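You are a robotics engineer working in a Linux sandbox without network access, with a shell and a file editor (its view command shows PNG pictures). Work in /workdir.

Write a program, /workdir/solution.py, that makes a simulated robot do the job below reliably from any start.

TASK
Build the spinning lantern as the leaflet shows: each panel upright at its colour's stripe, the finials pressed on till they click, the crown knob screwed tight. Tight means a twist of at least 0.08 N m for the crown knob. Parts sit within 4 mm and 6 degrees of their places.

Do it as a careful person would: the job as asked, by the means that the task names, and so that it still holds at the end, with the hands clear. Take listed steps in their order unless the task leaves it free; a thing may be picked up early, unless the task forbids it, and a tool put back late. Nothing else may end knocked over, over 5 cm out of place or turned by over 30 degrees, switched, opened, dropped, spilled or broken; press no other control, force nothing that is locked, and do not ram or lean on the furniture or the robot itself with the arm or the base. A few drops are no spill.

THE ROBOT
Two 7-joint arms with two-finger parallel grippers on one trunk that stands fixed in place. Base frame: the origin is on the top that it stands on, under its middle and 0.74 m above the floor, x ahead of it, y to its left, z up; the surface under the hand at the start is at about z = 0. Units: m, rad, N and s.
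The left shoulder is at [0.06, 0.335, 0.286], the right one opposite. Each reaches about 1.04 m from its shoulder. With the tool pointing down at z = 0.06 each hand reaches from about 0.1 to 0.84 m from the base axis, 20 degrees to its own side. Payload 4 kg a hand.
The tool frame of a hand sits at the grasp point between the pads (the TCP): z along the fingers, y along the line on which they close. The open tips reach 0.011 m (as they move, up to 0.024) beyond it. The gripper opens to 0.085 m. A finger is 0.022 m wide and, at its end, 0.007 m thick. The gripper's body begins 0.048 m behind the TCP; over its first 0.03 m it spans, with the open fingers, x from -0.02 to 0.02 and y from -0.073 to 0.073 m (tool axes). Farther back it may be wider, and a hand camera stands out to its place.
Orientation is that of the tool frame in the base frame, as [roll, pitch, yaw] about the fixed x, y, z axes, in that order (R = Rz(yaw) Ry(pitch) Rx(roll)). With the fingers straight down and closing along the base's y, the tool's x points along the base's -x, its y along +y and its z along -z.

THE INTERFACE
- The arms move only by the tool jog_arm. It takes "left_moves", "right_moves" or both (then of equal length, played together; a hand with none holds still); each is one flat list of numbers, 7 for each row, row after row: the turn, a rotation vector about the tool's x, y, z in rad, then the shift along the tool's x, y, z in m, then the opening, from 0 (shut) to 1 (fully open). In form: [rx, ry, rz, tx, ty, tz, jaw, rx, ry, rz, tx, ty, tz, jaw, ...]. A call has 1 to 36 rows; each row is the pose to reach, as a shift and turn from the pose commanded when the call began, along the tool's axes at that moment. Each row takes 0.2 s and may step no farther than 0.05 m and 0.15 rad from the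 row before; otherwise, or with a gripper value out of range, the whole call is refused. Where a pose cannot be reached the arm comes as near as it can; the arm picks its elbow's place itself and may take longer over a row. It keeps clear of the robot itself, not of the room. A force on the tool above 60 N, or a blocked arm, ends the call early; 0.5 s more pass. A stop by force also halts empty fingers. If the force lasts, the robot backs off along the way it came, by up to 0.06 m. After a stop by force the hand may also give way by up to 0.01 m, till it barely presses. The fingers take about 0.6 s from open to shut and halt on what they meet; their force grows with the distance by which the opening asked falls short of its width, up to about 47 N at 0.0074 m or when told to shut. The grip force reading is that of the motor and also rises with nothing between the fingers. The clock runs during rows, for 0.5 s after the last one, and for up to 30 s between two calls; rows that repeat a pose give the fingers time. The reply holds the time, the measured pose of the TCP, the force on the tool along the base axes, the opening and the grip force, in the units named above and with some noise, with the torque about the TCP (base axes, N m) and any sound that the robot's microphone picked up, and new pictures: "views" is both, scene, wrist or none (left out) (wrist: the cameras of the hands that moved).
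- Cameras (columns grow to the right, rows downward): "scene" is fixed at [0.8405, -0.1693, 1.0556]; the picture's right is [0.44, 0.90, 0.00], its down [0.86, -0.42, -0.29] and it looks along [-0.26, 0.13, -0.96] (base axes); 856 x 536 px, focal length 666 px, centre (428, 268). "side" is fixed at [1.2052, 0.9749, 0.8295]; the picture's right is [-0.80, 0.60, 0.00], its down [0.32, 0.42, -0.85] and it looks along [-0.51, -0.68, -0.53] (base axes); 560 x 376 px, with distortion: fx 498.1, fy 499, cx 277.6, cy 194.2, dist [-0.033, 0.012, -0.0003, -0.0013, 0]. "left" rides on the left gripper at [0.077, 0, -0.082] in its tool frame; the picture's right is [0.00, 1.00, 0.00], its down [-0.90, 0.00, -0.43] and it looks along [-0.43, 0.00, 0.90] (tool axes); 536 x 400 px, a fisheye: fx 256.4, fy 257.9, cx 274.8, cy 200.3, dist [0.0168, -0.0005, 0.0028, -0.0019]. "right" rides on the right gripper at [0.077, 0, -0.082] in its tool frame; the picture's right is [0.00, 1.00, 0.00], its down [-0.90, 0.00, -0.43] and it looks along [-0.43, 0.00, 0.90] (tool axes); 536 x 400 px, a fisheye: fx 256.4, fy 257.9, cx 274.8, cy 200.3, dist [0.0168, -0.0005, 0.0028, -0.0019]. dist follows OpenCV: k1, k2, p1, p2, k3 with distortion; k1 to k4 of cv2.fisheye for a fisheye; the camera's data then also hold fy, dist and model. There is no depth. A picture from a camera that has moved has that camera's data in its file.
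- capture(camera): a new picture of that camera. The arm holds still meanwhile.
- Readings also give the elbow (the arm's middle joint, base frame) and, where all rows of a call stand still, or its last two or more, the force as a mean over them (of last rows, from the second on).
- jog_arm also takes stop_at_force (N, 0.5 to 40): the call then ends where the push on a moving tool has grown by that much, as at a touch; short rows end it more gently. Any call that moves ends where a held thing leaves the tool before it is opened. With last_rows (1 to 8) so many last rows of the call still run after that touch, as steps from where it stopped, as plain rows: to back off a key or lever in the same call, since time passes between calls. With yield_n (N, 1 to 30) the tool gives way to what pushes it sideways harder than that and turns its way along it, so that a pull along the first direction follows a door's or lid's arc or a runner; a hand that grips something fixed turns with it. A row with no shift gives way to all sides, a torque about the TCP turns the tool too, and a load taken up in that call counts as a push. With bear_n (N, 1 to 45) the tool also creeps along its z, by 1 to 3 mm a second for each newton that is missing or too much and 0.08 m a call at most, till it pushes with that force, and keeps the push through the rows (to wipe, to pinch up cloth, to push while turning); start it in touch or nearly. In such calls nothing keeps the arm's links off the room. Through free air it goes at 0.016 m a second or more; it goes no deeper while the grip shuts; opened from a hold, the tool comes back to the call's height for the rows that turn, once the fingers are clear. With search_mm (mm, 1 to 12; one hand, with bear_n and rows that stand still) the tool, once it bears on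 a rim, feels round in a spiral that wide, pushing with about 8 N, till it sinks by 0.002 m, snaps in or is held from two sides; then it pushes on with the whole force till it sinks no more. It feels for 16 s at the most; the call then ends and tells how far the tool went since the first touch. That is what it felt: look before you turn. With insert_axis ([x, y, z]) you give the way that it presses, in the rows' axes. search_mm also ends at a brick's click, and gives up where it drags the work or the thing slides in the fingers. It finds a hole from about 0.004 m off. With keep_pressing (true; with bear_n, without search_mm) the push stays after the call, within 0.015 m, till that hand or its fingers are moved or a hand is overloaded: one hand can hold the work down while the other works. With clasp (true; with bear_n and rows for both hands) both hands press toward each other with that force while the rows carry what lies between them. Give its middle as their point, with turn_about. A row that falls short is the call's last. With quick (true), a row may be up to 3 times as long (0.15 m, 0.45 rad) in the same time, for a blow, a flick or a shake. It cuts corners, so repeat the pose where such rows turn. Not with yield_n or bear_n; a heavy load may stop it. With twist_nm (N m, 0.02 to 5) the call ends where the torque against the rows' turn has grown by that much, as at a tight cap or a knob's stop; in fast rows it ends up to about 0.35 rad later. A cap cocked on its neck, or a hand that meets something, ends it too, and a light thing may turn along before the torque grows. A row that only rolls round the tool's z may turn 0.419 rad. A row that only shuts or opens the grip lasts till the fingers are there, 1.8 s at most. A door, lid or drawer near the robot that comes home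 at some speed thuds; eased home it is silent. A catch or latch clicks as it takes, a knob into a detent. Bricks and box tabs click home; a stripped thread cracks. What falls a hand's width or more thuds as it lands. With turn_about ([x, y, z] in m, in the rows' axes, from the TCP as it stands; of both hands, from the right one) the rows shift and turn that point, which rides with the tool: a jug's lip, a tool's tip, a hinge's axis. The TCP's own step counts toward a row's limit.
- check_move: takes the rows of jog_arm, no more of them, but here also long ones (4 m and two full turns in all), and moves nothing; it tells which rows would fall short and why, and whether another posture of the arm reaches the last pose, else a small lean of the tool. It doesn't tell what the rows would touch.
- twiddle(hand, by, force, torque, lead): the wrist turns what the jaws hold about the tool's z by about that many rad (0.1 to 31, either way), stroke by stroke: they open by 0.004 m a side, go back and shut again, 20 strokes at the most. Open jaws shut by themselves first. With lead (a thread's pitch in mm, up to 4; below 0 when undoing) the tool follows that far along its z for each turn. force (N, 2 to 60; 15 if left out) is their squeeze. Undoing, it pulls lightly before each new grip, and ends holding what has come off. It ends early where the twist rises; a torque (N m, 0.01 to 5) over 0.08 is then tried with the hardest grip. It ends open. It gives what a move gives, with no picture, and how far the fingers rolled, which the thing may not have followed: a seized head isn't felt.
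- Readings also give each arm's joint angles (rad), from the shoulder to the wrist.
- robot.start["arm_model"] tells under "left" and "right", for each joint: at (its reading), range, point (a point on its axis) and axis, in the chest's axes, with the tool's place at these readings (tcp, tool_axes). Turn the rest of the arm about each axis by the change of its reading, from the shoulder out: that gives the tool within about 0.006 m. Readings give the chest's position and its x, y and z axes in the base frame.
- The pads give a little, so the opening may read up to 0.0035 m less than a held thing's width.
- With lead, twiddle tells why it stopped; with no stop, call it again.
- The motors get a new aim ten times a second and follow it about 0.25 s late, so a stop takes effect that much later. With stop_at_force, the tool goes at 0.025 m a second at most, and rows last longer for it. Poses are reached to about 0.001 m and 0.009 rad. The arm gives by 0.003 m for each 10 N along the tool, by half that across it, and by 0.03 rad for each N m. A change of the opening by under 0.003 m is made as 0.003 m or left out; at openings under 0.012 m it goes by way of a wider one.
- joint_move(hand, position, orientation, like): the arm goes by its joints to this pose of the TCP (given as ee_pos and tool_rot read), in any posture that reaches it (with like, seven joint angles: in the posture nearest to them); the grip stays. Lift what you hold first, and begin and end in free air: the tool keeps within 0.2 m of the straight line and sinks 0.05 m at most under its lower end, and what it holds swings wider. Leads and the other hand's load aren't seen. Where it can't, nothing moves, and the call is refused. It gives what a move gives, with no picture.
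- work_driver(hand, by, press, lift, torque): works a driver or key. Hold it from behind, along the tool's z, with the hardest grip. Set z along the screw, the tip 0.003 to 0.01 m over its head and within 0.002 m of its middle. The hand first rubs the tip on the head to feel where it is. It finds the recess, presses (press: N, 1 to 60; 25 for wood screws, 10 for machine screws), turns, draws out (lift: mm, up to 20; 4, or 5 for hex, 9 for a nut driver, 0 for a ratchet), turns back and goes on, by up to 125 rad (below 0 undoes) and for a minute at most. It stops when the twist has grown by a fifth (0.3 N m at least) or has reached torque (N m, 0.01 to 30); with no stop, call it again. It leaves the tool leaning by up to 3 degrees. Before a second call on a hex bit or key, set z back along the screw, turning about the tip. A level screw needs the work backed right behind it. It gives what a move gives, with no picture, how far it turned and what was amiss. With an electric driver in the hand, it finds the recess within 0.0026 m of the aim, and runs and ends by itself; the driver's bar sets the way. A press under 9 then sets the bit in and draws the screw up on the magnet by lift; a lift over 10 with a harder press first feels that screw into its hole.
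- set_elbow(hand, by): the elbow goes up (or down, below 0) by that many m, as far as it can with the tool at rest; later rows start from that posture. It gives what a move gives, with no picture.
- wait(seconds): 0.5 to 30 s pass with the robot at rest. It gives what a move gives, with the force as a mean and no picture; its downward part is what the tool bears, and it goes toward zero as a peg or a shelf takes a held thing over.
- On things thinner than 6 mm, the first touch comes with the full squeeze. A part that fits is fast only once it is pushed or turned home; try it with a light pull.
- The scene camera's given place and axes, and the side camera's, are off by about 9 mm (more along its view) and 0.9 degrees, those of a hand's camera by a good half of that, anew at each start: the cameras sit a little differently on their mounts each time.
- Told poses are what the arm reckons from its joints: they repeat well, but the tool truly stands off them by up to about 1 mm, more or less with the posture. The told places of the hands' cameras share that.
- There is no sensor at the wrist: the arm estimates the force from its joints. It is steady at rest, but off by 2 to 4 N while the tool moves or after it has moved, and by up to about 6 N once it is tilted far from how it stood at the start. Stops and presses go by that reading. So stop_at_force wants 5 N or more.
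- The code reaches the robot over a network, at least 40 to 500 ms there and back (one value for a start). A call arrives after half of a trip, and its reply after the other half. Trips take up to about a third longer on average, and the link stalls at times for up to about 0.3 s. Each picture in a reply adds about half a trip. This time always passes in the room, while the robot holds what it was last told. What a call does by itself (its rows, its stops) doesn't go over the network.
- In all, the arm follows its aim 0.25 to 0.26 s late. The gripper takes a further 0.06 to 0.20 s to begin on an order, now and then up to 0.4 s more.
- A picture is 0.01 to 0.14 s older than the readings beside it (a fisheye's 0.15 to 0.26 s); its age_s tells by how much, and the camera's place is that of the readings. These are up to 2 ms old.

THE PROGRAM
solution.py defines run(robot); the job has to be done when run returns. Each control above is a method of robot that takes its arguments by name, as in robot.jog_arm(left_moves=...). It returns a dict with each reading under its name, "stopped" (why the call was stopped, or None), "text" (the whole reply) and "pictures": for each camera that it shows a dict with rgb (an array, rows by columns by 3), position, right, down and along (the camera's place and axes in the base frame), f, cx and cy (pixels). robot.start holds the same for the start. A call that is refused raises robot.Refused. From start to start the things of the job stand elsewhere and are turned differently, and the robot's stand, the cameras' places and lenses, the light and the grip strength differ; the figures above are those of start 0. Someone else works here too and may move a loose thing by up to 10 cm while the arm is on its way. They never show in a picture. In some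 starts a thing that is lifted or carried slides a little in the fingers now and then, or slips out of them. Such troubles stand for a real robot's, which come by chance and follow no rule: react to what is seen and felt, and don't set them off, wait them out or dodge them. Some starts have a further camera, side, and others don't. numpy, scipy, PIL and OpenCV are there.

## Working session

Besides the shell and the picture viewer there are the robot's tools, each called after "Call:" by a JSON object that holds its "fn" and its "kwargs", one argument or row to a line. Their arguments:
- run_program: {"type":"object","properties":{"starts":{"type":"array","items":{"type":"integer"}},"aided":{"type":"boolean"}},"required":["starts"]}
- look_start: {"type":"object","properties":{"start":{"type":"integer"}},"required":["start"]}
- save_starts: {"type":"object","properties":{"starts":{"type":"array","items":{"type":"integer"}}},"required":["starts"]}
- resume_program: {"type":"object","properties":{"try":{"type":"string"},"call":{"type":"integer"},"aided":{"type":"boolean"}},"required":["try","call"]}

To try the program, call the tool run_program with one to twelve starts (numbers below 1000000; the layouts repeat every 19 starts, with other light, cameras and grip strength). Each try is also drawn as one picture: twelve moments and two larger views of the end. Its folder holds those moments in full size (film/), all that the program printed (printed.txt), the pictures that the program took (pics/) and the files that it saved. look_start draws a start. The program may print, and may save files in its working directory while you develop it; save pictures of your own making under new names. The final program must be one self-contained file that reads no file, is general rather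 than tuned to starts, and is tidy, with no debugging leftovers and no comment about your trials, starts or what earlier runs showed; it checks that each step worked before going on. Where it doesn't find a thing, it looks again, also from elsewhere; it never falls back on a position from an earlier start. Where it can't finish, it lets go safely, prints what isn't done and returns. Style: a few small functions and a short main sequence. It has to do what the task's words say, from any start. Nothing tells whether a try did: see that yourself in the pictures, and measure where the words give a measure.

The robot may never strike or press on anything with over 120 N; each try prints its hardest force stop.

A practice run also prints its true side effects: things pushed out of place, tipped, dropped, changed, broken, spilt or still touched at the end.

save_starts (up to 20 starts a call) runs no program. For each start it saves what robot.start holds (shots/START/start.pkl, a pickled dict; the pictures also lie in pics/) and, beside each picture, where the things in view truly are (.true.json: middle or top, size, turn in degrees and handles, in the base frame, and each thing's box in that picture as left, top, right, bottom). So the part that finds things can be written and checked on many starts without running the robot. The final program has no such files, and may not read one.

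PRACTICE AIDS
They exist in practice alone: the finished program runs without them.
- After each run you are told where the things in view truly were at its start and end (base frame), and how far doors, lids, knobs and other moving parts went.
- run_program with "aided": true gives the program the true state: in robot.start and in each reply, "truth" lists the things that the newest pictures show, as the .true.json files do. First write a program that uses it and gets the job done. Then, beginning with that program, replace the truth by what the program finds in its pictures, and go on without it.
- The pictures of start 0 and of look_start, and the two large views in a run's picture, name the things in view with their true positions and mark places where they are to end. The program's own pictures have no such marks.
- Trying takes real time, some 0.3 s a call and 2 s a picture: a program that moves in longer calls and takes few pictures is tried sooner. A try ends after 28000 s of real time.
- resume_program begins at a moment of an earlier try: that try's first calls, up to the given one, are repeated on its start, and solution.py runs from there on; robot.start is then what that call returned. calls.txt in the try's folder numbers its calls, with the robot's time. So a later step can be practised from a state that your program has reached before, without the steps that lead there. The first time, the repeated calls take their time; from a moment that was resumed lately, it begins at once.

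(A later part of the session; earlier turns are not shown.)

```bash
cd /workdir; cat src/a_geom.py src/b_parts.py src/c_vision.py
```

```text
"""Builds the spinning lantern, step by step as its leaflet shows.

Every part is a few convex solids. Their outlines are fitted to the hand cameras' pictures, which
gives each part's pose where it lies, in the fingers and on the lantern.
"""
from contextlib import suppress
from functools import cache
from itertools import islice, product

import cv2
import numpy as np
from scipy.spatial import ConvexHull, cKDTree
from scipy.spatial.distance import cdist
from scipy.spatial.transform import Rotation

MM = 0.001
DEG = np.pi / 180
UP = np.array([0.0, 0.0, 1.0])


# ---------------------------------------------------------------- poses (4 x 4 matrices)

def unit(v):
    return v / (np.linalg.norm(v, axis=-1, keepdims=True) + 1e-12)


def shift(x=0.0, y=0.0, z=0.0):
    pose = np.eye(4)
    pose[:3, 3] = x, y, z
    return pose


def turn(x=0.0, y=0.0, z=0.0):
    pose = np.eye(4)
    pose[:3, :3] = Rotation.from_rotvec([x, y, z]).as_matrix()
    return pose


def from_six(six):
    return shift(*six[:3]) @ turn(*six[3:])


def to_six(pose):
    return np.r_[pose[:3, 3], Rotation.from_matrix(pose[:3, :3]).as_rotvec()]


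def inv(pose):
    return np.linalg.inv(pose)


def apply(pose, points):
    return np.asarray(points) @ pose[:3, :3].T + pose[:3, 3]


def yaw_of(pose):
    return np.arctan2(pose[1, 0] - pose[0, 1], pose[0, 0] + pose[1, 1])


def tilt_of(pose):
    return np.arccos(np.clip(pose[2, 2], -1, 1))


def wrap(angle, period=2 * np.pi):
    return (angle + period / 2) % period - period / 2


# ---------------------------------------------------------------- convex solids

class Solid:
    """A convex piece of one tint. Without a tint it only hides what is behind it."""

    def __init__(self, points, tint):
        self.points, self.tint = np.asarray(points, float), tint
        self.planes = np.unique(ConvexHull(self.points).equations.round(7), axis=0)

    def spans(self, height):
        return self.points[:, 2].min() <= height <= self.points[:, 2].max()

    def distance(self, points):
        """How far the points are outside, at least."""
        return (points @ self.planes[:, :3].T + self.planes[:, 3]).max(-1)

    def entry(self, eye, rays):
        """How far each ray goes till it enters the solid (infinite if it misses)."""
        speed = rays @ self.planes[:, :3].T
        reach = -(self.planes[:, :3] @ eye + self.planes[:, 3]) / np.where(np.abs(speed) < 1e-9, 1e-9, speed)
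        first = np.where(speed <= -1e-9, reach, -np.inf).max(1)
        last = np.where(speed > -1e-9, reach, np.inf).min(1)
        return np.where((first <= last) & (last > 0), first, np.inf)

    def rim(self, eye, spacing):
        """Points on the outline as seen from the eye, with the direction out of it."""
        rays = self.points - eye
        ahead = unit(rays.mean(0))
        across = np.linalg.svd(ahead[None])[2][1:]
        flat = rays @ across.T / np.maximum(rays @ ahead, 1e-3)[:, None]
        order = cv2.convexHull(flat.astype(np.float32), returnPoints=False).ravel()
        loop = self.points[np.r_[order, order[0]]]
        steps = np.linalg.norm(np.diff(unit(loop - eye), axis=0), axis=1) + 1e-9
        along = np.r_[0, np.cumsum(steps)]
        at = np.linspace(0, along[-1], max(12, int(along[-1] / spacing)), endpoint=False) + 1e-6
        side = np.searchsorted(along, at) - 1
        edge = loop[side + 1] - loop[side]
        points = loop[side] + edge * ((at - along[side]) / steps[side])[:, None]
        out = unit(np.cross(points - eye, edge))
        return points, out * np.sign(-out @ ahead)[:, None]


def block(tint, x, y, z, pose=np.eye(4)):
    """A box between the given limits, in mm."""
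    return Solid(apply(pose, np.array(np.meshgrid(x, y, z)).reshape(3, -1).T * MM), tint)


def lathe(tint, *profile, at=(0, 0)):
    """A turned solid from (radius, height) pairs, in mm."""
    ring = np.exp(2j * np.pi * np.arange(32) / 32)
    points = [np.c_[at[0] + r * ring.real, at[1] + r * ring.imag, np.full(32, z)] for r, z in profile]
    return Solid(np.vstack(points) * MM, tint)


def disc(tint, radius, low, high, at=(0, 0)):
    return lathe(tint, (radius, low), (radius, high), at=at)


def skin(solids, spacing=5 * MM):
    """Points strewn over the solids' faces."""
    points = []
    for solid in solids:
        for face in solid.points[ConvexHull(solid.points).simplices]:
            count = int(np.ptp(face, axis=0).max() / spacing) + 1
            shares = np.array([(a, b, count - a - b) for a in range(count + 1) for b in range(count + 1 - a)]) / count
            points.append(shares @ face)
    points = np.vstack(points)
    return points[np.unique((points / spacing).round(), axis=0, return_index=True)[1]]


# ---------------------------------------------------------------- the parts (sizes in mm, origin under the middle)

class Part:
    """A kind of part.

    slices are the heights at which it is searched for and period the turn after which it looks the same (0 if it is round).
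    It is gripped across width, with the finger tips at the height tips and told to close by squeeze more than that.
    rack is the height at which it waits in a rack, if it does, cover what hides it there, and lean how far it may be tilted where it waits.
    """

    def __init__(self, name, solids, slices, width=0, tips=0, squeeze=6, period=0, rack=None, cover=(), lean=1):
        self.name, self.solids, self.slices = name, solids, np.array(slices) * MM
        self.width, self.tips, self.squeeze, self.period, self.lean = width * MM, tips * MM, squeeze * MM, period * DEG, lean
        self.racked, self.level, self.cover = rack is not None, (5 if rack is None else rack) * MM, list(cover)
        self.bulk = Solid(np.vstack([solid.points for solid in solids]), None)
        self.size, self.tint = np.ptp(self.bulk.points, axis=0), next(solid.tint for solid in solids if solid.tint)
        self.flat = self.size[0] < 5 * MM
        self.skin = skin(solids)


QUARTERS = [turn(z=k * np.pi / 2) for k in range(4)]
STRIPES = dict(zip(("yellow", "green", "blue", "red"), QUARTERS))
CORNERS = [(55, 55), (-55, 55), (-55, -55), (55, -55)]


def panel(tint):
    faces = [block(tint, (1.5, 1.55), (-40.5, 40.5), (7, 99), side) for side in QUARTERS[::2]]
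    solids = faces + [block(None, (-1.5, 1.5), (-49, 49), (0, 104.95)), block(tint, (-1.5, 1.5), (-49, 49), (104.95, 105))]
    cover = [block(None, (1.5, 2.2), (-40.5, 40.5), (0, 24), side) for side in QUARTERS[::2]]
    return Part(tint + " panel", solids, [30, 85, 95, 104.98], width=3, tips=61, period=180, rack=8, cover=cover, lean=2)


PLINTH = Part("plinth", [block(None, (-78, 78), (-78, 78), (0, 25.9))] + [block(tint, (61, 75), (-42, 42), (25.9, 26), side) for tint, side in STRIPES.items()],
              [25.95], period=360, rack=0, lean=0.01)
LIGHT = Part("tea light", [disc("white", 15, 0, 21.5), lathe("gold", (2, 21.5), (3.3, 26), (0.5, 34))], [8, 20], width=30, tips=10, squeeze=4, lean=12)
SPINDLE = Part("spindle", [disc("steel", 5, 0, 59), disc("white", 8, 59, 62), lathe("steel", (2.5, 62), (2.5, 115), (1, 119))],
               [61], width=5, tips=68, rack=8, lean=2)
DRUM = Part("drum", [disc("white", 28.2, 0, 39.9), disc("dark", 26, 39.9, 39.95), disc("bright", 6.8, 39.95, 40), disc("dark", 3, 40, 40.05)],
            [20, 39.92], width=56, tips=8, squeeze=4, lean=5)
VANE = Part("vane wheel", [disc("gold", 35.4, 0, 6.7), disc(None, 8, 0, 20.5), disc("dark", 2.9, 20.5, 20.55)], [4], width=16, tips=10, lean=3)
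POST = Part("post", [block(None, (-5, 5), (-5, 5), (0, 16)), block("red", (-9, 9), (-9, 9), (16, 126.4)), lathe("gold", (3.4, 126.4), (3.4, 138.9), (1.8, 142.5))],
            [30, 75, 120, 135], width=18, tips=86, period=90, rack=10)
PANELS = {tint: panel(tint) for tint in ("blue", "green", "yellow", "red")}
ROOF = Part("roof frame", [disc("red", 12, 0, 20), disc("gold", 3, 20, 30)] + [disc("red", 11.5, 0, 6, at=corner) for corner in CORNERS]
            + [block("red", x, y, (0, 6), side) for side in QUARTERS for x, y in (((49.2, 60.8), (-55, 55)), ((0, 55), (-3.5, 3.5)))],
            [4], width=24, tips=9, period=90, lean=4)
FINIAL = Part("finial", [lathe("gold", (8, 0), (8, 13.8), (0.7, 22))], [7], width=16, tips=3)
KNOB = Part("crown knob", [disc("gold", 13, 0, 15), lathe("gold", (7, 15), (10.2, 25.7), (0.7, 37.3))], [10], width=26, tips=3)
KIT = {POST: 4, ROOF: 1, DRUM: 1, VANE: 1, **dict.fromkeys(PANELS.values(), 1), LIGHT: 2, SPINDLE: 1, KNOB: 1, FINIAL: 4}

# The hand without its fingers, in the tool frame.
HAND = [block(None, (-31, 31), (-43, 43), (-100, -63)), disc(None, 39, -150, -90), disc(None, 48, -360, -150),
        block(None, (-62, -30), (-22, 22), (-118, -68)), block(None, (30, 96), (-18, 18), (-112, -76)), block(None, (30, 92), (-46, 46), (-200, -135))]


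def finger_reach(gap):
    """How far the finger tips stand beyond the TCP; they swing forward as they close."""
    return 57.15 * MM * np.sqrt(1 - ((gap / 2 - 5 * MM) / (57.15 * MM)) ** 2) - 32.6 * MM


def fingers(gap):
    """Both fingers with their links, in the tool frame."""
    tip, pad = finger_reach(gap) / MM, gap / 2 / MM
    sections = ([(11, pad, pad + 7, tip), (11, pad, pad + 12, tip - 9), (11, pad, pad + 13, tip - 38)],
                [(14, pad + 1, pad + 22, tip - 35), (19.5, pad + 1, pad + 30, tip - 50), (19.5, 7, 63 + 0.25 * pad, -75)])
    return [Solid(apply(side, np.array([(x, y, z) for half, *ys, z in section for x in (-half, half) for y in ys]) * MM), None)
            for side in QUARTERS[::2] for section in sections]

# ---------------------------------------------------------------- pictures

GAMMA = 2.2
BLUR = 0.15  # pixels by which all edges of a picture may seem to lie farther in or out


def tint_score(tint, rgb):
    """How much of a tint the colours have; it steps down across an outline of that tint."""
    r, g, b = np.moveaxis(rgb + 12.0, -1, 0)
    if tint == "red":
        return (r - g) / (r + g)
    if tint == "green":
        return (2 * g - r - b) / (2 * g + r + b) * 1.5
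    if tint == "blue":
        return (2 * b - r - g) / (2 * b + r + g)
    if tint == "yellow":
        return (np.minimum(r, g) - b) / 255
    if tint == "gold":
        return (np.minimum(r, g) - b) / (np.minimum(r, g) + b)
    if tint == "white":
        least = np.minimum(np.minimum(r, g), b)
        return 0.6 * least / np.maximum(np.maximum(r, g), b) + 0.3 * np.log(least / 255)
    if tint == "grey":
        return np.minimum(np.minimum(r, g), b) / np.maximum(np.maximum(r, g), b)
    return np.log((r + g + b) / 765) / (2 if tint == "bright" else -2)


class View:
    """A picture with its camera's pose and lens."""

    def __init__(self, picture, pose):
        self.rgb, self.pose = picture["rgb"].astype(np.float32), pose
        self.focal = np.array([picture["f"], picture.get("fy", picture["f"])])
        self.centre = np.array([picture["cx"], picture["cy"]])
        self.fisheye = picture["dist"] if picture.get("model") == "fisheye" else None
        self.hands, self.blockers, self.likeness = [], [], {}

    def behind(self, things):
        """The view, with the hands and these things marked as hiding what is behind them."""
        self.blockers = self.hands + [(thing.part.solids, thing.pose) for thing in things]
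        return self

    def project(self, points):
        local = (points - self.pose[:3, 3]) @ self.pose[:3, :3]
        if self.fisheye is None:
            return local[..., :2] / local[..., 2:] * self.focal + self.centre
        off = np.hypot(local[..., 0], local[..., 1]) + 1e-12
        angle = np.arctan2(off, local[..., 2]).clip(0, 1.45)
        bent = angle * np.polyval(np.r_[self.fisheye[::-1], 1], angle ** 2)
        return local[..., :2] * (bent / off)[..., None] * self.focal + self.centre

    def shows(self, pixels, margin=3):
        height, width = self.rgb.shape[:2]
        inside = np.all((pixels > margin) & (pixels < [width - margin, height - margin]), axis=-1)
        if self.fisheye is not None:
            inside &= np.linalg.norm(pixels - self.centre, axis=-1) < 0.49 * width - margin
        return inside

    def colours(self, pixels):
        pixels = pixels.astype(np.float32)
        return cv2.remap(self.rgb, pixels[..., 0], pixels[..., 1], cv2.INTER_CUBIC, borderMode=cv2.BORDER_REPLICATE).clip(0, 255)


def outline(view, solids, pose):
    """The visible outline of a part: points in its own frame, their tints and their normals in the picture."""
    eye = apply(inv(pose), view.pose[:3, 3])
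    pixel = 1 / view.focal[0]
    rims = [(solid, *solid.rim(eye, 2.5 * pixel)) for solid in solids if solid.tint]
    owner = np.concatenate([[solids.index(solid)] * len(points) for solid, points, _ in rims])
    points, out = (np.vstack([rim[k] for rim in rims]) for k in (1, 2))
    palette = np.array([solid.tint or "" for solid in solids])
    tints = palette[owner]
    rays, depth = unit(points - eye), np.linalg.norm(points - eye, axis=1)
    outer = rays + 2 * pixel * out
    others = owner != np.arange(len(solids))[:, None]
    hidden = np.array([solid.entry(eye, rays) for solid in solids]) < depth - 0.4 * MM
    beside = np.where(others, [solid.entry(eye, outer) - 1e-7 * k for k, solid in enumerate(solids)], np.inf)
    crowded = (beside < depth - 2 * MM) & [solid.distance(points) > 0.2 * MM for solid in solids]
    alike = np.isfinite(beside.min(0)) & (palette[beside.argmin(0)] == tints)
    keep = ~(np.any(others & (hidden | crowded), axis=0) | alike)
    for blockers, where in view.blockers:
        local = inv(where) @ pose
        for solid in blockers:
            for probe in (rays - 2 * pixel * out, outer):
                keep &= solid.entry(apply(local, eye), probe @ local[:3, :3].T) > depth + 2 * MM
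    pixels = view.project(apply(pose, points))
    ahead = view.project(apply(pose, points + 0.1 * MM * np.cross(rays, out))) - pixels
    normals = unit(ahead[:, ::-1] * [1, -1])
    normals *= np.sign(np.sum(normals * (view.project(apply(pose, points + 0.1 * MM * out)) - pixels), 1))[:, None]
    keep &= view.shows(pixels)
    return points[keep], tints[keep], pixels[keep], normals[keep]


def find_edges(view, tints, pixels, normals, reach):
    """For each outline pixel, the offset along its normal to the best edge of its tint, and that edge's weight."""
    offsets = np.arange(-reach - 2.5, reach + 2.75, 0.5)
    line = pixels[:, None] + offsets[:, None] * normals[:, None]
    sideways = normals[:, None, ::-1] * [1, -1]
    colours = sum(view.colours(line + k * sideways) for k in (-1, 0, 1)) / 3
    scores = np.zeros(colours.shape[:2])
    for tint in set(tints):
        scores[tints == tint] = tint_score(tint, colours[tints == tint])
    contrast = scores[:, :-6] - scores[:, 6:]
    contrast[tints == "steel"] = np.abs(contrast[tints == "steel"])
    light = 255 * (colours / 255) ** GAMMA
    step = unit(light[:, :-6] - light[:, 6:])[:, 2:-2]
    rise = light[:, 2:-4] - light[:, 4:-2]
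    before, slope, after = (np.sum(rise[:, 2 + k:rise.shape[1] - 2 + k] * step, -1) for k in (-1, 0, 1))
    sharp = np.linalg.norm(colours[:, 4:-6] - colours[:, 6:-4], axis=-1)
    peak = (slope >= before) & (slope >= after) & (slope > 0)
    weight = np.clip(contrast[:, 2:-2] / 0.12, 0, 1) * np.clip(sharp / 8, 0, 1) * peak
    merit = weight * np.sqrt(np.clip(contrast[:, 2:-2], 0, 0.4)) / (1 + (offsets[5:-5] / reach) ** 2)
    best = np.arange(len(pixels)), merit.argmax(1)
    fine = 0.25 * (after - before)[best] / np.maximum((2 * slope - before - after)[best], 1e-6)
    return offsets[5:-5][best[1]] + fine.clip(-0.25, 0.25), weight[best]


class Fit:
    """A fitted pose, and the share of the outline that the pictures bear out."""

    def __init__(self, pose, support, count):
        self.pose, self.support, self.count = pose, support, count


def settle(views, solids, arrange, freedoms, reaches):
    """Finds the x, kept near 0, for which the outline at the pose arrange(x) lies on the pictures' edges."""
    x = np.zeros(freedoms)
    for reach in reaches:
        found = []
        for view in views:
            points, tints, pixels, normals = outline(view, solids, arrange(x))
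            if len(points):
                offsets, weights = find_edges(view, tints, pixels, normals, reach)
                found.append((view, points, normals, pixels + offsets[:, None] * normals, weights))
        if not found:
            return Fit(arrange(x), 0.0, 0)

        def misfit(pose):
            return np.concatenate([np.sum((v.project(apply(pose, p)) - goal) * n, 1) for v, p, n, goal, _ in found])

        weights = np.concatenate([f[4] for f in found])
        errors = misfit(arrange(x))
        slopes = np.array([misfit(arrange(x + 0.01 * axis)) - errors for axis in np.eye(freedoms)]).T / 0.01
        slopes, step = np.c_[slopes, np.full(len(errors), BLUR)], np.zeros(freedoms + 1)
        for scale in np.geomspace(reach, max(0.15 * reach, 0.4), 6):
            trust = weights / (1 + ((errors + slopes @ step) / scale) ** 2) ** 2 / max(1, 0.25 * reach) ** 2
            step = -np.linalg.solve(slopes.T * trust @ slopes + np.eye(freedoms + 1), slopes.T @ (trust * errors) + np.r_[x, 0])
        x += step[:-1]
    return Fit(arrange(x), float(np.mean(weights / (1 + misfit(arrange(x)) ** 4))), len(weights))


def fit(views, solids, start, slack, reaches=(8, 5, 3, 2, 2), frame=None):
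    """Fits a part's pose. slack tells how free it is along (mm) and about (degrees) the axes of frame, by default its own."""
    frame = start if frame is None else frame
    scale, local = np.asarray(slack) * np.repeat([MM, DEG], 3), inv(frame) @ start
    return settle(views, solids, lambda x: frame @ from_six(x * scale) @ local, 6, reaches)


def fit_camera(views, plinth):
    """Fits the plinth together with the camera's seat on the hand that took the views; gives both."""
    scale = np.r_[4 * MM, 4 * MM, 6 * MM, 0.6 * DEG, 0.6 * DEG, 0.6 * DEG, 10 * MM, 10 * MM, 5 * DEG]

    def arrange(x):
        x = x * scale
        for view in views:
            view.pose = view.tool @ MOUNT @ from_six(x[:6])
        return plinth @ shift(*x[6:8]) @ turn(z=x[8])

    return settle(views, PLINTH.solids, arrange, 9, (14, 12, 8, 6, 4, 3, 2, 2)), inv(views[0].tool) @ views[0].pose
```

```bash
cd /workdir; cat src/c_zfind.py src/d_arm.py
```

```text
# ---------------------------------------------------------------- searching

TABLE = np.array([[0.36, -0.56], [0.76, 0.64]])
CELL = 2 * MM
LIKENESS = {"red": (0.2, 0.4), "green": (0.2, 0.35), "blue": (0.1, 0.3), "yellow": (0.17, 0.32), "gold": (0.2, 0.4),
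            "white": (0.25, 0.45), "steel": (0.65, 0.85), "dark": (0.3, 0.55)}


class Thing:
    """A part, where it is, and the views that showed it there."""

    def __init__(self, part, pose, views=()):
        self.part, self.pose, self.views = part, pose, list(views)

    @property
    def middle(self):
        return apply(self.pose, (0, 0, 0.45 * self.part.size[2]))

    @property
    def skin(self):
        return apply(self.pose, self.part.skin)

    def covers(self, point):
        return self.part.bulk.distance(apply(inv(self.pose), point)) < 5 * MM


def around(point, radius):
    return np.asarray(point[:2]) + [[-radius], [radius]]


def likeness(view, tint):
    """How like the tint each pixel looks."""
    if tint not in view.likeness:
        view.likeness[tint] = np.interp(tint_score(tint.replace("steel", "grey"), view.rgb), LIKENESS[tint], (0, 1)).astype(np.float32)
    return view.likeness[tint]


def stray_likeness(view, part, known):
    """How like the part's main tint each pixel looks, less the known things of that tint, and with a panel's picture filled in."""
    image = likeness(view, part.tint).copy()
    for points in (apply(thing.pose, solid.points) for thing in known for solid in thing.part.solids if solid.tint == part.tint):
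        hull = cv2.convexHull(view.project(points).round().astype(np.int32))
        cv2.polylines(cv2.fillConvexPoly(image, hull, 0), [hull], True, 0, 3)
    if part.flat:
        vivid = (image > 0) & (tint_score(part.tint, view.rgb) > 1.15 * LIKENESS[part.tint][1])
        blobs, image = cv2.findContours(cv2.erode(vivid.astype(np.uint8), None), cv2.RETR_EXTERNAL, cv2.CHAIN_APPROX_SIMPLE)[0], 0.5 * image
        for blob in blobs:
            cv2.fillConvexPoly(image, cv2.convexHull(blob), 1)
    return image


def level_map(views, images, points):
    """The views' images at a level grid of points, as a mean over the views that show it."""
    total, weight = 0.0, 1e-6
    for view, image in zip(views, images):
        coarse = cv2.resize(points, None, fx=0.25, fy=0.25, interpolation=cv2.INTER_AREA)
        pixels = view.project(coarse)
        trust = view.shows(pixels) / np.sum((coarse - view.pose[:3, 3]) ** 2, axis=-1)
        fine = cv2.resize(np.dstack([pixels, trust]).astype(np.float32), points.shape[1::-1])
        total = total + fine[..., 2] * cv2.remap(image, fine[..., 0], fine[..., 1], cv2.INTER_LINEAR)
        weight = weight + fine[..., 2]
    return total / weight


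def level_grid(zone, height):
    rows, columns = 4 * np.ceil((zone[1] - zone[0]) / (4 * CELL)).astype(int)
    return np.dstack([*np.mgrid[:rows, :columns] * CELL + zone[0][:, None, None], np.full((rows, columns), height)])


def stencil(part, height, tint, yaw):
    """The part's cross-section in that tint, less a band round it; it sums to zero."""
    half = int(np.hypot(*part.size[:2]) / 2 / CELL) + 6
    x, y = np.mgrid[-half:half + 1, -half:half + 1] * CELL
    points = apply(turn(z=-yaw), np.dstack([x, y, np.full_like(x, height)]))
    inside = np.any([solid.distance(points) < CELL / 3 for solid in part.solids if solid.tint == tint], axis=0)
    near, far = (cv2.dilate(inside.astype(np.uint8), cv2.getStructuringElement(cv2.MORPH_ELLIPSE, (size, size))) for size in (3, 9))
    return (inside / inside.sum() - (far - near) / np.sum(far - near)).astype(np.float32)


def likely_places(views, part, zone, count):
    """Rough upright poses where the pictures look most like the part, best first."""
    x, y, _ = level_grid(zone, 0.0).transpose(2, 0, 1)
    maps = {(height, tint): level_map(views, [likeness(view, tint) for view in views], level_grid(zone, part.level + height))
            for height in part.slices for tint in {solid.tint for solid in part.solids if solid.tint in LIKENESS and solid.spans(height)}}
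    yaws = np.arange(0, part.period or 1e-3, (10 if part is PLINTH else 5) * DEG)
    scores = np.array([np.mean([cv2.filter2D(likeness, -1, stencil(part, *key, yaw), borderType=cv2.BORDER_REPLICATE)
                                for key, likeness in maps.items()], axis=0) for yaw in yaws])
    best, places = scores.max(0), []
    while len(places) < count and best.max() > 0.05:
        cell = np.unravel_index(best.argmax(), best.shape)
        places.append(shift(x[cell], y[cell], part.level) @ turn(z=yaws[scores[:, cell[0], cell[1]].argmax()]))
        best[np.hypot(x - x[cell], y - y[cell]) < 0.7 * part.size[:2].max()] = 0
    return places


def is_lying(pose):
    return tilt_of(pose) > 1


def is_tumbled(part, pose):
    """Tells whether a part is neither in its rack nor, if it has none, nearly level on the table or a board."""
    if part.racked:
        return tilt_of(pose) > 8 * DEG or abs(pose[2, 3] - part.level) > 3 * MM
    return apply(pose, part.bulk.points)[:, 2].min() > 14 * MM or 25 * DEG < tilt_of(pose) < 80 * DEG


def refit(views, part, pose, reaches=(8, 5, 3, 2, 2), rise=4, twist=20):
    """Fits a part that rests on something, in the nearest views that show it."""
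    middle = Thing(part, pose).middle
    views = sorted((view for view in views if view.shows(view.project(middle))), key=lambda view: np.linalg.norm(view.pose[:3, 3] - middle))
    if is_tumbled(part, pose):
        return fit(views[:4], part.solids, pose, (4, 4, rise, rise, rise, 5), reaches, shift(*middle))
    lean = 0.5 if is_lying(pose) else part.lean
    return fit(views[:4], part.solids + part.cover, pose, (6, 6, 0.05 if part.racked else rise, lean, lean, twist), reaches, shift(*middle))


def fit_at(views, part, place):
    """The best fit at a rough place; the small round parts may have toppled."""
    starts = [place]
    if part in (FINIAL, KNOB):
        starts += [place @ shift(z=part.width / 2) @ turn(z=way * DEG) @ turn(y=np.pi / 2) @ shift(z=-part.slices[0]) for way in range(0, 360, 45)]
    if part is POST:
        starts = [place @ turn(z=yaw * DEG) for yaw in (0, 30, 60)]
    if part.flat:
        starts = [place @ shift(x=aside * MM) @ turn(z=yaw * DEG) for aside in (-5, 0, 5) for yaw in (-12, 0, 12)]
    best = max((refit(views, part, start, (9, 6, 4, 3)) for start in starts), key=lambda found: found.support)
    return refit(views, part, best.pose, (4, 3, 2, 2))


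def search(views, part, zone, known, count=1):
    """Up to count things of a kind, none of them where a known thing is."""
    places = [place for place in likely_places(views, part, zone, count + 20) if not any(thing.covers(Thing(part, place).middle) for thing in known)]
    things = []
    for found in sorted((fit_at(views, part, place) for place in places[:count + 4]), key=lambda found: -found.support):
        thing = Thing(part, found.pose, views)
        thing.support = found.support  #DBG
        if found.support > 0.52 and found.count > 25 and not any(other.covers(point) for other in known + things for point in [thing.middle] + [thing.pose[:3, 3]] * part.racked):
            things.append(thing)
    return things[:count]


def swarm(volume, inside, outside, random):
    """The pose that puts the inside points where the volume is full and the outside ones where it is empty, by breeding the best guesses.

    Gives that pose, from the volume's corner, and how well it does so."""
    probes = np.vstack([inside, outside])
    weights = np.r_[np.full(len(inside), 1 / len(inside)), np.full(len(outside), -0.7 / len(outside))]
    odds = volume.ravel().astype(float) ** 4 + 1e-12
    middles = np.transpose(np.unravel_index(random.choice(odds.size, 4000, p=odds / odds.sum()), volume.shape)).astype(float)
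    turns, volume = Rotation.from_quat(random.normal(size=(4000, 4))), np.pad(volume, 1)
    for spread in np.geomspace(1, 0.04, 28):
        spots = (probes @ turns.as_matrix().transpose(0, 2, 1) / CELL + middles[:, None] + 1.5).astype(int).clip(0, np.array(volume.shape) - 1)
        scores = volume[spots[..., 0], spots[..., 1], spots[..., 2]] @ weights
        best = np.argsort(-scores)[:150].repeat(10)
        noise = spread * random.normal(size=(len(best), 6)) * (np.arange(len(best)) % 10 > 0)[:, None]
        middles, turns = middles[best] + noise[:, :3] * (0.1 * np.ptp(inside, axis=0).max() / CELL), Rotation.from_rotvec(0.3 * noise[:, 3:]) * turns[best]
    return shift(*middles[0] * CELL) @ turn(*turns[0].as_rotvec()), scores.max()


def right_way_up(views, part, pose):
    """Of the two poses that fit a panel's field, the one with the wavy line at the foot."""
    band = np.array([(0, side * y, z) for side in (1, -1) for y in range(14, 32) for z in range(11, 20)]) * MM
    poses = pose, pose @ shift(z=106 * MM) @ turn(x=np.pi)
    return max(poses, key=lambda pose: np.median([tint_score(part.tint, view.colours(view.project(apply(pose, band))[None])).std() for view in views]))


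def search_tumbled(views, part, zone, known):
    """A thing of a kind that lies or leans anyhow, as a list; it is empty if the views show none."""
    body, random = [solid for solid in part.solids if solid.tint == part.tint], np.random.default_rng(0)
    points = skin(body, part.size.max() / 30)
    middle, size = (points.min(0) + points.max(0)) / 2, np.ptp(points, axis=0)
    grown = middle + (points - middle) * (1 + 12 * MM / size * (size > 5 * MM))
    grown = grown[np.min([solid.distance(grown) for solid in body], axis=0) > 3 * MM]
    inside, outside = (random.permutation(points)[:130] - middle for points in (points, grown))
    images = [stray_likeness(view, part, known) for view in views]
    volume = np.dstack([level_map(views, images, level_grid(zone, height)) for height in np.arange(0, 0.21, CELL)]) ** 2
    views = [view.behind(known) for view in views]
    for _ in range(3):
        local, score = swarm(volume, inside, outside, random)
        rough = shift(*zone[0]) @ local
        starts = [rough @ turn(x=way * np.pi / 2) @ side @ shift(*-middle) for way in range(4) for side in (np.eye(4), turn(z=np.pi / 4))]
        best = max((fit(views, part.solids, start, (4,) * 6, (8, 6, 4, 3), rough) for start in starts), key=lambda found: found.support)
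        found = fit(views, part.solids, right_way_up(views, part, best.pose) if part.flat else best.pose, (3,) * 6, (4, 3, 2, 2), rough)
        log('   tumbled?', part.name, s6(found.pose), '%.2f %.2f/%d' % (score, found.support, found.count))  #DBG
        if score > 0.3 and found.support > 0.55 and found.count > 40:
            return [Thing(part, found.pose, views)]
        spots = (apply(local, points - middle) / CELL).round().astype(int)
        volume[tuple(slice(max(0, low - 2), high + 3) for low, high in zip(spots.min(0), spots.max(0)))] = 0
    return []


# ---------------------------------------------------------------- arms

WIDEST = 0.085
DOWN = turn(y=np.pi)
MOUNT = shift(0.077, 0, -0.0815) @ turn(y=-25.5 * DEG) @ turn(z=np.pi / 2)
UPPER_ARM, FOREARM, WRIST = 0.421, 0.314, 0.31
HULL = skin(HAND + fingers(WIDEST), 25 * MM)


def hand_pose(position, yaw):
    """The fingers straight down; at yaw 0 the camera is on the robot's side."""
    return shift(*position) @ turn(z=yaw) @ DOWN


def upright(pose):
    return hand_pose(pose[:3, 3], yaw_of(pose @ DOWN))


def raised(pose, height):
    return shift(z=height) @ pose


def apart(hand, other):
    """How much room there is between two hands."""
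    return cdist(apply(hand, HULL), apply(other, HULL)).min()


class Arm:
    """One arm with its gripper and camera.

    aim is the pose that it was last told and bound how far to the right its wrist may go. Its load is given in the tool frame;
    span is how much of it lies between the fingers, and source where it stood."""

    def __init__(self, robot, name, readings):
        self.robot, self.name, self.readings = robot, name, readings
        self.side = 1 if name == "left" else -1
        self.shoulder = np.array([0.06, 0.335 * self.side, 0.286])
        self.rest, self.bound = hand_pose((0.34, 0.36 * self.side, 0.36), np.pi), -0.4
        self.aim, self.opening, self.camera, self.heard = self.pose, WIDEST, MOUNT, ""
        self.load, self.span, self.source = None, 0, None

    def read(self, reply):
        """Takes in a reply, whose readings both arms share; gives why the call stopped, if it did."""
        self.reply = reply  #DBG
        self.readings.update(reply)
        self.heard += str(reply.get("heard") or "")
        return reply["stopped"] or ""

    @property
    def pose(self):
        return shift(*self.readings[self.name + "_ee_pos"]) @ turn(*Rotation.from_euler("xyz", self.readings[self.name + "_tool_rot"]).as_rotvec())

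    @property
    def gap(self):
        return self.readings[self.name + "_finger_gap"]

    @property
    def held(self):
        """The load where it is now."""
        return Thing(self.load.part, self.pose @ self.load.pose)

    @property
    def swivel(self):
        """How far the elbow has swung out of the upright plane through shoulder and wrist."""
        span = unit(apply(self.pose, (0, 0, -WRIST)) - self.shoulder)
        left, elbow = unit(np.cross(UP, span)), self.readings[self.name + "_elbow"] - self.shoulder
        return np.arctan2(elbow @ left, elbow @ np.cross(span, left))

    def posture(self, pose):
        """With the elbow up: the wrist's distance and bearing from the shoulder, its bend, and its twist from mid-travel."""
        span = apply(pose, (0, 0, -WRIST)) - self.shoulder
        stretch, bearing = np.linalg.norm(span), np.arctan2(span[1], span[0])
        slope = np.arcsin(span[2] / stretch) - np.arccos(np.clip((stretch ** 2 + FOREARM ** 2 - UPPER_ARM ** 2) / (2 * stretch * FOREARM), -1, 1))
        forearm = np.array([np.cos(bearing), np.sin(bearing), np.tan(slope)]) * np.cos(slope) @ pose[:3, :3]
        return stretch, bearing, np.arccos(np.clip(forearm[2], -1, 1)), np.arctan2(forearm[1], forearm[0])

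    def strain(self, pose):
        """0 for an easy pose, 10 and more for one at the arm's limits or out of bounds; twisting swings the elbow out."""
        stretch, _, bend, twist = self.posture(pose)
        return (np.interp(stretch, (0.35, 0.42, 0.66, 0.7, 0.722, 0.735, 0.9), (10, 0, 0, 0.3, 1.5, 10, 50))
                + np.interp(bend, (0.25, 0.5, 1.8, 1.95, 2.05), (10, 0, 0, 1, 10))
                + np.interp(abs(twist), (0, 1.6, 2.3, 2.55, 2.7), (0, 0.05, 0.25, 1, 10))
                + np.interp(self.bound - apply(pose, (0, 0, -WRIST))[1] + 0.1 * max(0, twist), (-0.07, 0, 0.04), (0, 0.6, 10)))

    def drawn_in(self, pose, distance):
        return shift(*unit((self.shoulder - pose[:3, 3])[:2]) * distance) @ pose

    def play(self, poses, **options):
        """Runs through the poses; tells whether it stopped early."""
        rows = [np.r_[to_six(inv(self.aim) @ pose)[[3, 4, 5, 0, 1, 2]], self.opening / WIDEST] for pose in poses]
        reason = self.read(self.robot.jog_arm(**{self.name + "_moves": np.concatenate(rows).tolist()}, **options))
        miss = to_six(inv(poses[-1]) @ self.pose)
        stopped = bool(reason) or np.linalg.norm(miss[:3]) > 12 * MM or np.linalg.norm(miss[3:]) > 4 * DEG
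        if "row's line" in reason:
            line = [pose for first, last in zip([self.aim] + poses, poses) for pose in self.path(first, last, 0.3 * MM)]
            self.aim = min(line, key=lambda pose: np.linalg.norm((pose - self.pose)[:3, 3]))
        else:
            self.aim = self.pose if stopped else poses[-1]
        st(self, 'play%d %s' % (len(poses), {k: v for k, v in options.items() if k != 'insert_axis'} or ''), stopped and not reason)  #DBG
        return stopped

    def path(self, start, goal, step):
        """Poses along a straight line, with the wrist turning the way that stays within its travel."""
        change = np.subtract(self.posture(upright(goal)), self.posture(upright(start)))
        yaw = change[1] + change[3]
        lean = to_six(inv(start) @ turn(z=-yaw) @ goal)[3:]
        line = goal[:3, 3] - start[:3, 3]
        count = int(max(np.linalg.norm(line) / step, (abs(yaw) + np.linalg.norm(lean)) / 0.145)) + 1
        poses = []
        for part in np.arange(1, count + 1) / count:
            poses.append(turn(z=yaw * part) @ start @ turn(*lean * part))
            poses[-1][:3, 3] = start[:3, 3] + line * part
        return poses

    def through(self, goals, step):
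        """Poses from the aim through the goals, with a pause at each."""
        return [pose for start, goal in zip([self.aim, *goals], goals) for pose in self.path(start, goal, step) + [goal]]

    def move(self, *goals, step=0.045):
        """Goes through the goals in straight lines, more gently with a load, and keeps the elbow up; tells whether it got there."""
        poses = self.through(goals, min(step, 0.025) if self.load else step)
        turned = np.cumsum(np.abs(wrap(np.diff([yaw_of(pose @ DOWN) for pose in [self.aim] + poses]))))
        legs = turned // 1.1 + np.arange(len(poses)) // 36
        for leg in np.unique(legs):
            if self.play([pose for pose, own in zip(poses, legs == leg) if own]):
                return False
            if abs(self.swivel) > 0.28:
                before = self.swivel  #DBG
                self.read(self.robot.set_elbow(hand=self.name, by=0.15))
                st(self, 'ELBOW %.2f -> %.2f' % (before, self.swivel))  #DBG
        error = to_six(inv(self.aim) @ self.pose)
        self.aim = self.aim @ from_six(error * (1 if np.linalg.norm(error[:3]) > 1.5 * MM else 0.3))
        return True

    def feel(self, *legs, force=8):
        """Goes down through the legs, each a goal and a step for each row, till it touches; tells whether it did."""
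        poses = [self.aim]
        for goal, step in legs:
            if goal[2, 3] < poses[-1][2, 3]:
                poses += self.path(poses[-1], goal, step)
        touched = any(self.play(poses[first:first + 36], stop_at_force=force) for first in range(1, len(poses), 36))
        lag = (self.pose - self.aim)[2, 3]
        if lag > 2.5 * MM:
            self.aim = raised(self.aim, lag)
        return touched or lag > 2.5 * MM

    def grip(self, opening):
        self.opening = float(np.clip(opening, 0, WIDEST))
        self.play([self.aim])

    def take(self, part, span):
        """Shuts the fingers on so wide a span of a part; tells whether they hold it."""
        self.span = span
        self.grip(min(span, part.width) - part.squeeze)
        return self.holds()

    def holds(self):
        return self.readings[self.name + "_gripper_force"] > 3 and 0.5 * self.span < self.gap < self.span + 1.5 * MM

    def snap(self):
        view = View(self.robot.capture(camera=self.name)["pictures"][self.name], self.pose @ self.camera)
        view.tool, view.hands = self.pose, [(fingers(self.gap), self.pose)]
        keep(self, view)  #DBG
        return view.behind([])
```

```bash
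cd /workdir; cat src/e_bench.py
```

```text
# ---------------------------------------------------------------- the bench

FIELD = np.array([[0.1, -0.7], [0.9, 0.8]])
BOARD = 8 * MM
HAND_SKIN = skin(HAND, 9 * MM)
SLOTS = [block(None, (-130, 130), (-65, 195), (0, 8))] + [block(None, (x - 8, x + 8), (-38, 38), (0, 30)) for x in (-87, -29, 29, 87)]
TRAY = [block(None, (-130, 130), (-15, 15), (0, 26)), block(None, (-130, 130), (15, 229), (0, 8))]
ON_TRAY = (POST, SPINDLE, ROOF, FINIAL, KNOB)
ROOM = 0.04  # between the two hands
LOOSE = 25 * MM  # a loose part may have been moved to anywhere, so nothing travels lower than over this height


class Trouble(Exception):
    """A step that can't be finished."""


def cells(points):
    return tuple(((points[:, :2].clip(*FIELD) - FIELD[0]) / CELL).round().astype(int).T)


def survey_poses(arm):
    near, far = (0.22, 0.44) if arm.side > 0 else (-0.12, -0.32)
    return [hand_pose((x, y, 0.22), np.pi) for x, y in ((0.64, near), (0.5, near), (0.5, far), (0.64, far))]


def half_table(arm):
    return TABLE.clip((0, -0.05), None) if arm.side > 0 else TABLE.clip(None, (1, 0.15))


def rested(part, pose):
    """The pose, set down on the table or on a board if it is nearly there."""
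    lowest = apply(pose, part.bulk.points)[:, 2].min()
    error = lowest - (BOARD if lowest > BOARD / 2 else 0)
    return pose if abs(error) > 3 * MM or (part.racked and not is_tumbled(part, pose)) else raised(pose, -error)


def stairs(line, levels, step):
    """Corners that keep a line of poses above its levels; they rise by about a step at a time."""
    levels = np.maximum.accumulate(levels)
    treads, corners = (levels[-1] - levels) // step, []
    for tread in np.unique(treads)[::-1]:
        first, last = np.flatnonzero(treads == tread)[[0, -1]]
        corners += [raised(pose, max(0, levels[last] - pose[2, 3])) for pose in (line[max(first - 1, 0)], line[last])]
    return corners


def row_pose(things):
    """The middle and the direction of a row of things that runs away from the robot."""
    row = np.array([thing.pose[:2, 3] for thing in things])
    along = np.linalg.svd(row - row.mean(0))[2][0]
    return shift(*(row.min(0) + row.max(0)) / 2) @ turn(z=np.arctan(along[1] / along[0]))


class Bench:
    """The arms and all that stands before them. doubtful are parts that may be in their seats, blocked the poses that a hand could not get down to."""

    def __init__(self, robot):
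        readings = dict(robot.start)
        self.robot, self.arms = robot, [Arm(robot, name, readings) for name in ("right", "left")]
        self.plinth, self.board, self.loose, self.built, self.doubtful, self.blocked = None, None, [], [], [], []
        # The leaflet leans back from the near edge of the work.
        x = np.arange(FIELD[0, 0], FIELD[1, 0] + CELL, CELL)
        self.ground = np.tile(np.interp(x, (0.27, 0.405), (0.28, 0))[:, None], cells(FIELD)[1][1] + 1).astype(np.float32)

    def other(self, arm):
        return self.arms[arm.side < 0]

    def near(self, thing):
        """The things that may hide a thing."""
        return [other for other in self.built[1:] + self.loose if other is not thing and np.linalg.norm(other.middle - thing.middle) < 0.17]

    def move_lantern(self, pose):
        change = pose @ inv(self.plinth.pose)
        for thing in self.built:
            thing.pose = change @ thing.pose

    def add_fixture(self, solids, pose):
        points = apply(pose, skin(solids, CELL / 2))
        np.maximum.at(self.ground, cells(points), points[:, 2])

    def relief(self, margin, without=()):
        """The height of everything over each spot, widened by the margin. Till they are found, parts may stand anywhere."""
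        heights = np.maximum(self.ground, 0 if self.built else 0.155)
        for thing in self.loose + self.built + self.doubtful:
            if thing not in without:
                np.maximum.at(heights, cells(thing.skin), thing.skin[:, 2])
        size = 2 * round(margin / CELL) + 1
        return cv2.dilate(heights, cv2.getStructuringElement(cv2.MORPH_ELLIPSE, (size, size)))

    def way(self, arm, goal):
        """Corners up, across and down to the goal, or to as near over it as is safe, even for a load that has slid in the fingers.

        A load is raised only where it has to be. The hand straightens and draws in on the way if the direct one strains the arm."""
        relief = np.maximum(self.relief(14 * MM), LOOSE)
        body = np.vstack([HAND_SKIN, skin(fingers(arm.gap)), skin(fingers(arm.opening))])
        droop = np.zeros(len(body))
        if arm.load:
            depth = arm.held.skin[:, 2].max() - apply(arm.pose, skin(fingers(arm.gap)))[:, 2].min()
            body, droop = np.vstack([body, arm.load.skin]), np.r_[droop, np.full(len(arm.load.skin), 0.7 * depth)]

        def safe_level(pose):
            points = apply(pose, body)
            return 14 * MM + pose[2, 3] + np.max(relief[cells(points)] + droop - points[:, 2])

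        goal = raised(goal, max(0, safe_level(goal) - goal[2, 3]))
        direct = arm.path(arm.aim, goal, 0.015)
        first, middle, last = (upright(pose) for pose in (arm.aim, direct[len(direct) // 2], goal))
        detours = [[middle], [first], [last], [first, last]]
        ways = []
        for vias in [[]] + detours + [[arm.drawn_in(via, 0.05) for via in vias] for vias in detours]:
            corners = [arm.aim]
            for end in (*vias, goal):
                end = raised(end, min(0, (corners[-1] - end)[2, 3])) if arm.load else end
                line = [corners[-1]] + arm.path(corners[-1], end, 0.015)
                corners += stairs(line, [safe_level(pose) for pose in line], 0.03 if arm.load else 1)
            corners = [corner for corner, after in zip(corners, corners[1:] + [goal]) if not np.allclose(corner, after) and corner is not arm.aim] + [goal]
            ways.append((max(0.3, *map(arm.strain, arm.through(corners, 0.03))) + 0.1 * len(vias), corners))
            if ways[-1][0] < 0.45:
                break
        return min(ways, key=lambda way: way[0])[1]

    def travel(self, arm, goal):
        """Takes a hand to the goal; the other one first goes to rest if it is in the way."""
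        other = self.other(arm)
        for attempt in range(3):
            corners = self.way(arm, goal)
            crowded = attempt or min(apart(pose, other.aim) for pose in arm.through(corners, 0.03)) < ROOM
            if crowded and goal is not arm.rest and not other.load:
                self.travel(other, other.rest)
            if arm.move(*corners) or (arm.load and not arm.holds()):
                return
            arm.move(raised(arm.aim, 0.02))
            arm.move(arm.drawn_in(arm.aim, 0.03 * (arm.strain(arm.aim) > 1)))
        raise Trouble(f"the {arm.name} arm's way is blocked")

    def park(self):
        for arm in self.arms:
            self.travel(arm, arm.rest)

    def snap(self, arm):
        """A hand's picture, with the other hand marked as hiding what is behind it."""
        view, other = arm.snap(), self.other(arm)
        view.hands.append((HAND + fingers(other.gap), other.pose))
        return view

    def look_from(self, arm, poses):
        views = []
        for pose in poses:
            self.travel(arm, pose)
            views.append(arm.snap())
        return views

    def calibrate(self, arm, seed):
        """Looks at the plinth from all round and at the arm's side of the table, and fits the plinth and the hand camera's seat.

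        Gives the views, or none if the plinth is not near the seed."""
        ring = [hand_pose(seed[:3, 3] + (0, 0, height), yaw * DEG * arm.side) @ shift(x=-back)
                for yaw, height, back in ((25, 0.26, 0), (100, 0.22, 0.02), (265, 0.22, 0.02), (180, 0.2, 0.04))]
        views = self.look_from(arm, ring)
        starts = likely_places(views, PLINTH, around(seed[:3, 3], 0.14), 1)
        found = refit(views, PLINTH, starts[0], (14, 12, 8, 6)) if starts else None
        if not found or np.linalg.norm((found.pose - seed)[:2, 3]) > 0.03:
            return self.calibrate(arm, found.pose) if found and found.support > 0.15 else []
        arm.move(raised(ring[-1], -0.09))
        views.append(arm.snap())
        arm.move(ring[-1])
        views += self.look_from(arm, survey_poses(arm))
        found, camera = fit_camera(views, found.pose)
        log('calibrated', arm.name, s6(found.pose), found.support, s6(inv(MOUNT) @ camera))  #DBG
        if found.support < 0.6:
            return []
        self.plinth, arm.camera = Thing(PLINTH, found.pose), camera
        return views

    def survey(self):
        """Finds the plinth and the loose parts."""
        self.park()
        picture = self.robot.capture(camera="scene")["pictures"]["scene"]
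        camera = np.vstack([np.array([picture[key] for key in ("right", "down", "along", "position")]).T, (0, 0, 0, 1)])
        seeds, views = likely_places([View(picture, camera)], PLINTH, TABLE, 3), {}
        for arm in self.arms:
            views[arm] = next(filter(None, (self.calibrate(arm, seed) for seed in seeds)), None)
            if not views[arm]:
                raise Trouble("the plinth was not found")
            seeds = [self.plinth.pose] + seeds
        self.built = [self.plinth]
        for part in KIT:
            for arm in self.arms_for(part):
                self.note(part, views[arm], half_table(arm))
        for part in (POST, SPINDLE, *PANELS.values()):
            if self.missing(part):
                self.look_for(part)
        self.add_racks()

    def arms_for(self, part):
        return self.arms[::-1] if part in ON_TRAY else self.arms

    def add_racks(self):
        """The panels stand in slots on a board, with a cabinet beyond them, and the posts squarely in a row along the edge of a tray."""
        panels, posts = ([thing for thing in self.loose if thing.part in kinds] for kinds in (PANELS.values(), (POST, SPINDLE)))
        if len(panels) < 3 or len(posts) < 3:
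            raise Trouble("the panels and posts were not found")
        self.board, tray = row_pose(panels), row_pose(posts)
        self.add_fixture(SLOTS, self.board)
        self.add_fixture(TRAY, tray)
        for arm in self.arms:
            arm.bound = self.board[1, 3] - 0.18
        for thing in posts:
            thing.pose = thing.pose @ turn(z=yaw_of(inv(thing.pose) @ tray) * (thing.part is POST))

    def missing(self, part):
        return KIT[part] - sum(thing.part is part for thing in self.loose + self.built)

    def note(self, part, views, zone):
        """Adds the missing parts of a kind that the views show in the zone, and gives them. Once the work is under way, one may have fallen."""
        known, count = self.loose + self.built, self.missing(part)
        things = search(views, part, zone, known, count) if count else []
        if count and not things and self.board is not None:
            things = search_tumbled(views, part, zone, known)
        for thing in things:
            log('found', part.name, s6(thing.pose), round(getattr(thing, 'support', 0), 2))  #DBG
            thing.pose = rested(part, thing.pose)
        self.loose += things
        return things

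    def look_for(self, part, point=None):
        """Searches for missing parts of a kind, round a point, if there is one, and then all over the table; gives those it finds."""
        things = []
        if point is not None:
            spots = [np.r_[point[:2] + step, 0.21].clip((0.47, self.arms[0].bound + 0.05, 0), (0.66, 0.5, 1))
                     for step in ((-0.06, -0.05), (-0.06, 0.05), (0.02, 0))]
            views = self.look_from(self.arms[int(point[1] > self.plinth.pose[1, 3])], [hand_pose(spot, np.pi) for spot in spots])
            things = self.note(part, views, around(point, 0.15).clip(*TABLE))
        for arm in self.arms_for(part):
            things = things or self.note(part, self.look_from(arm, survey_poses(arm)), half_table(arm))
        return things
```

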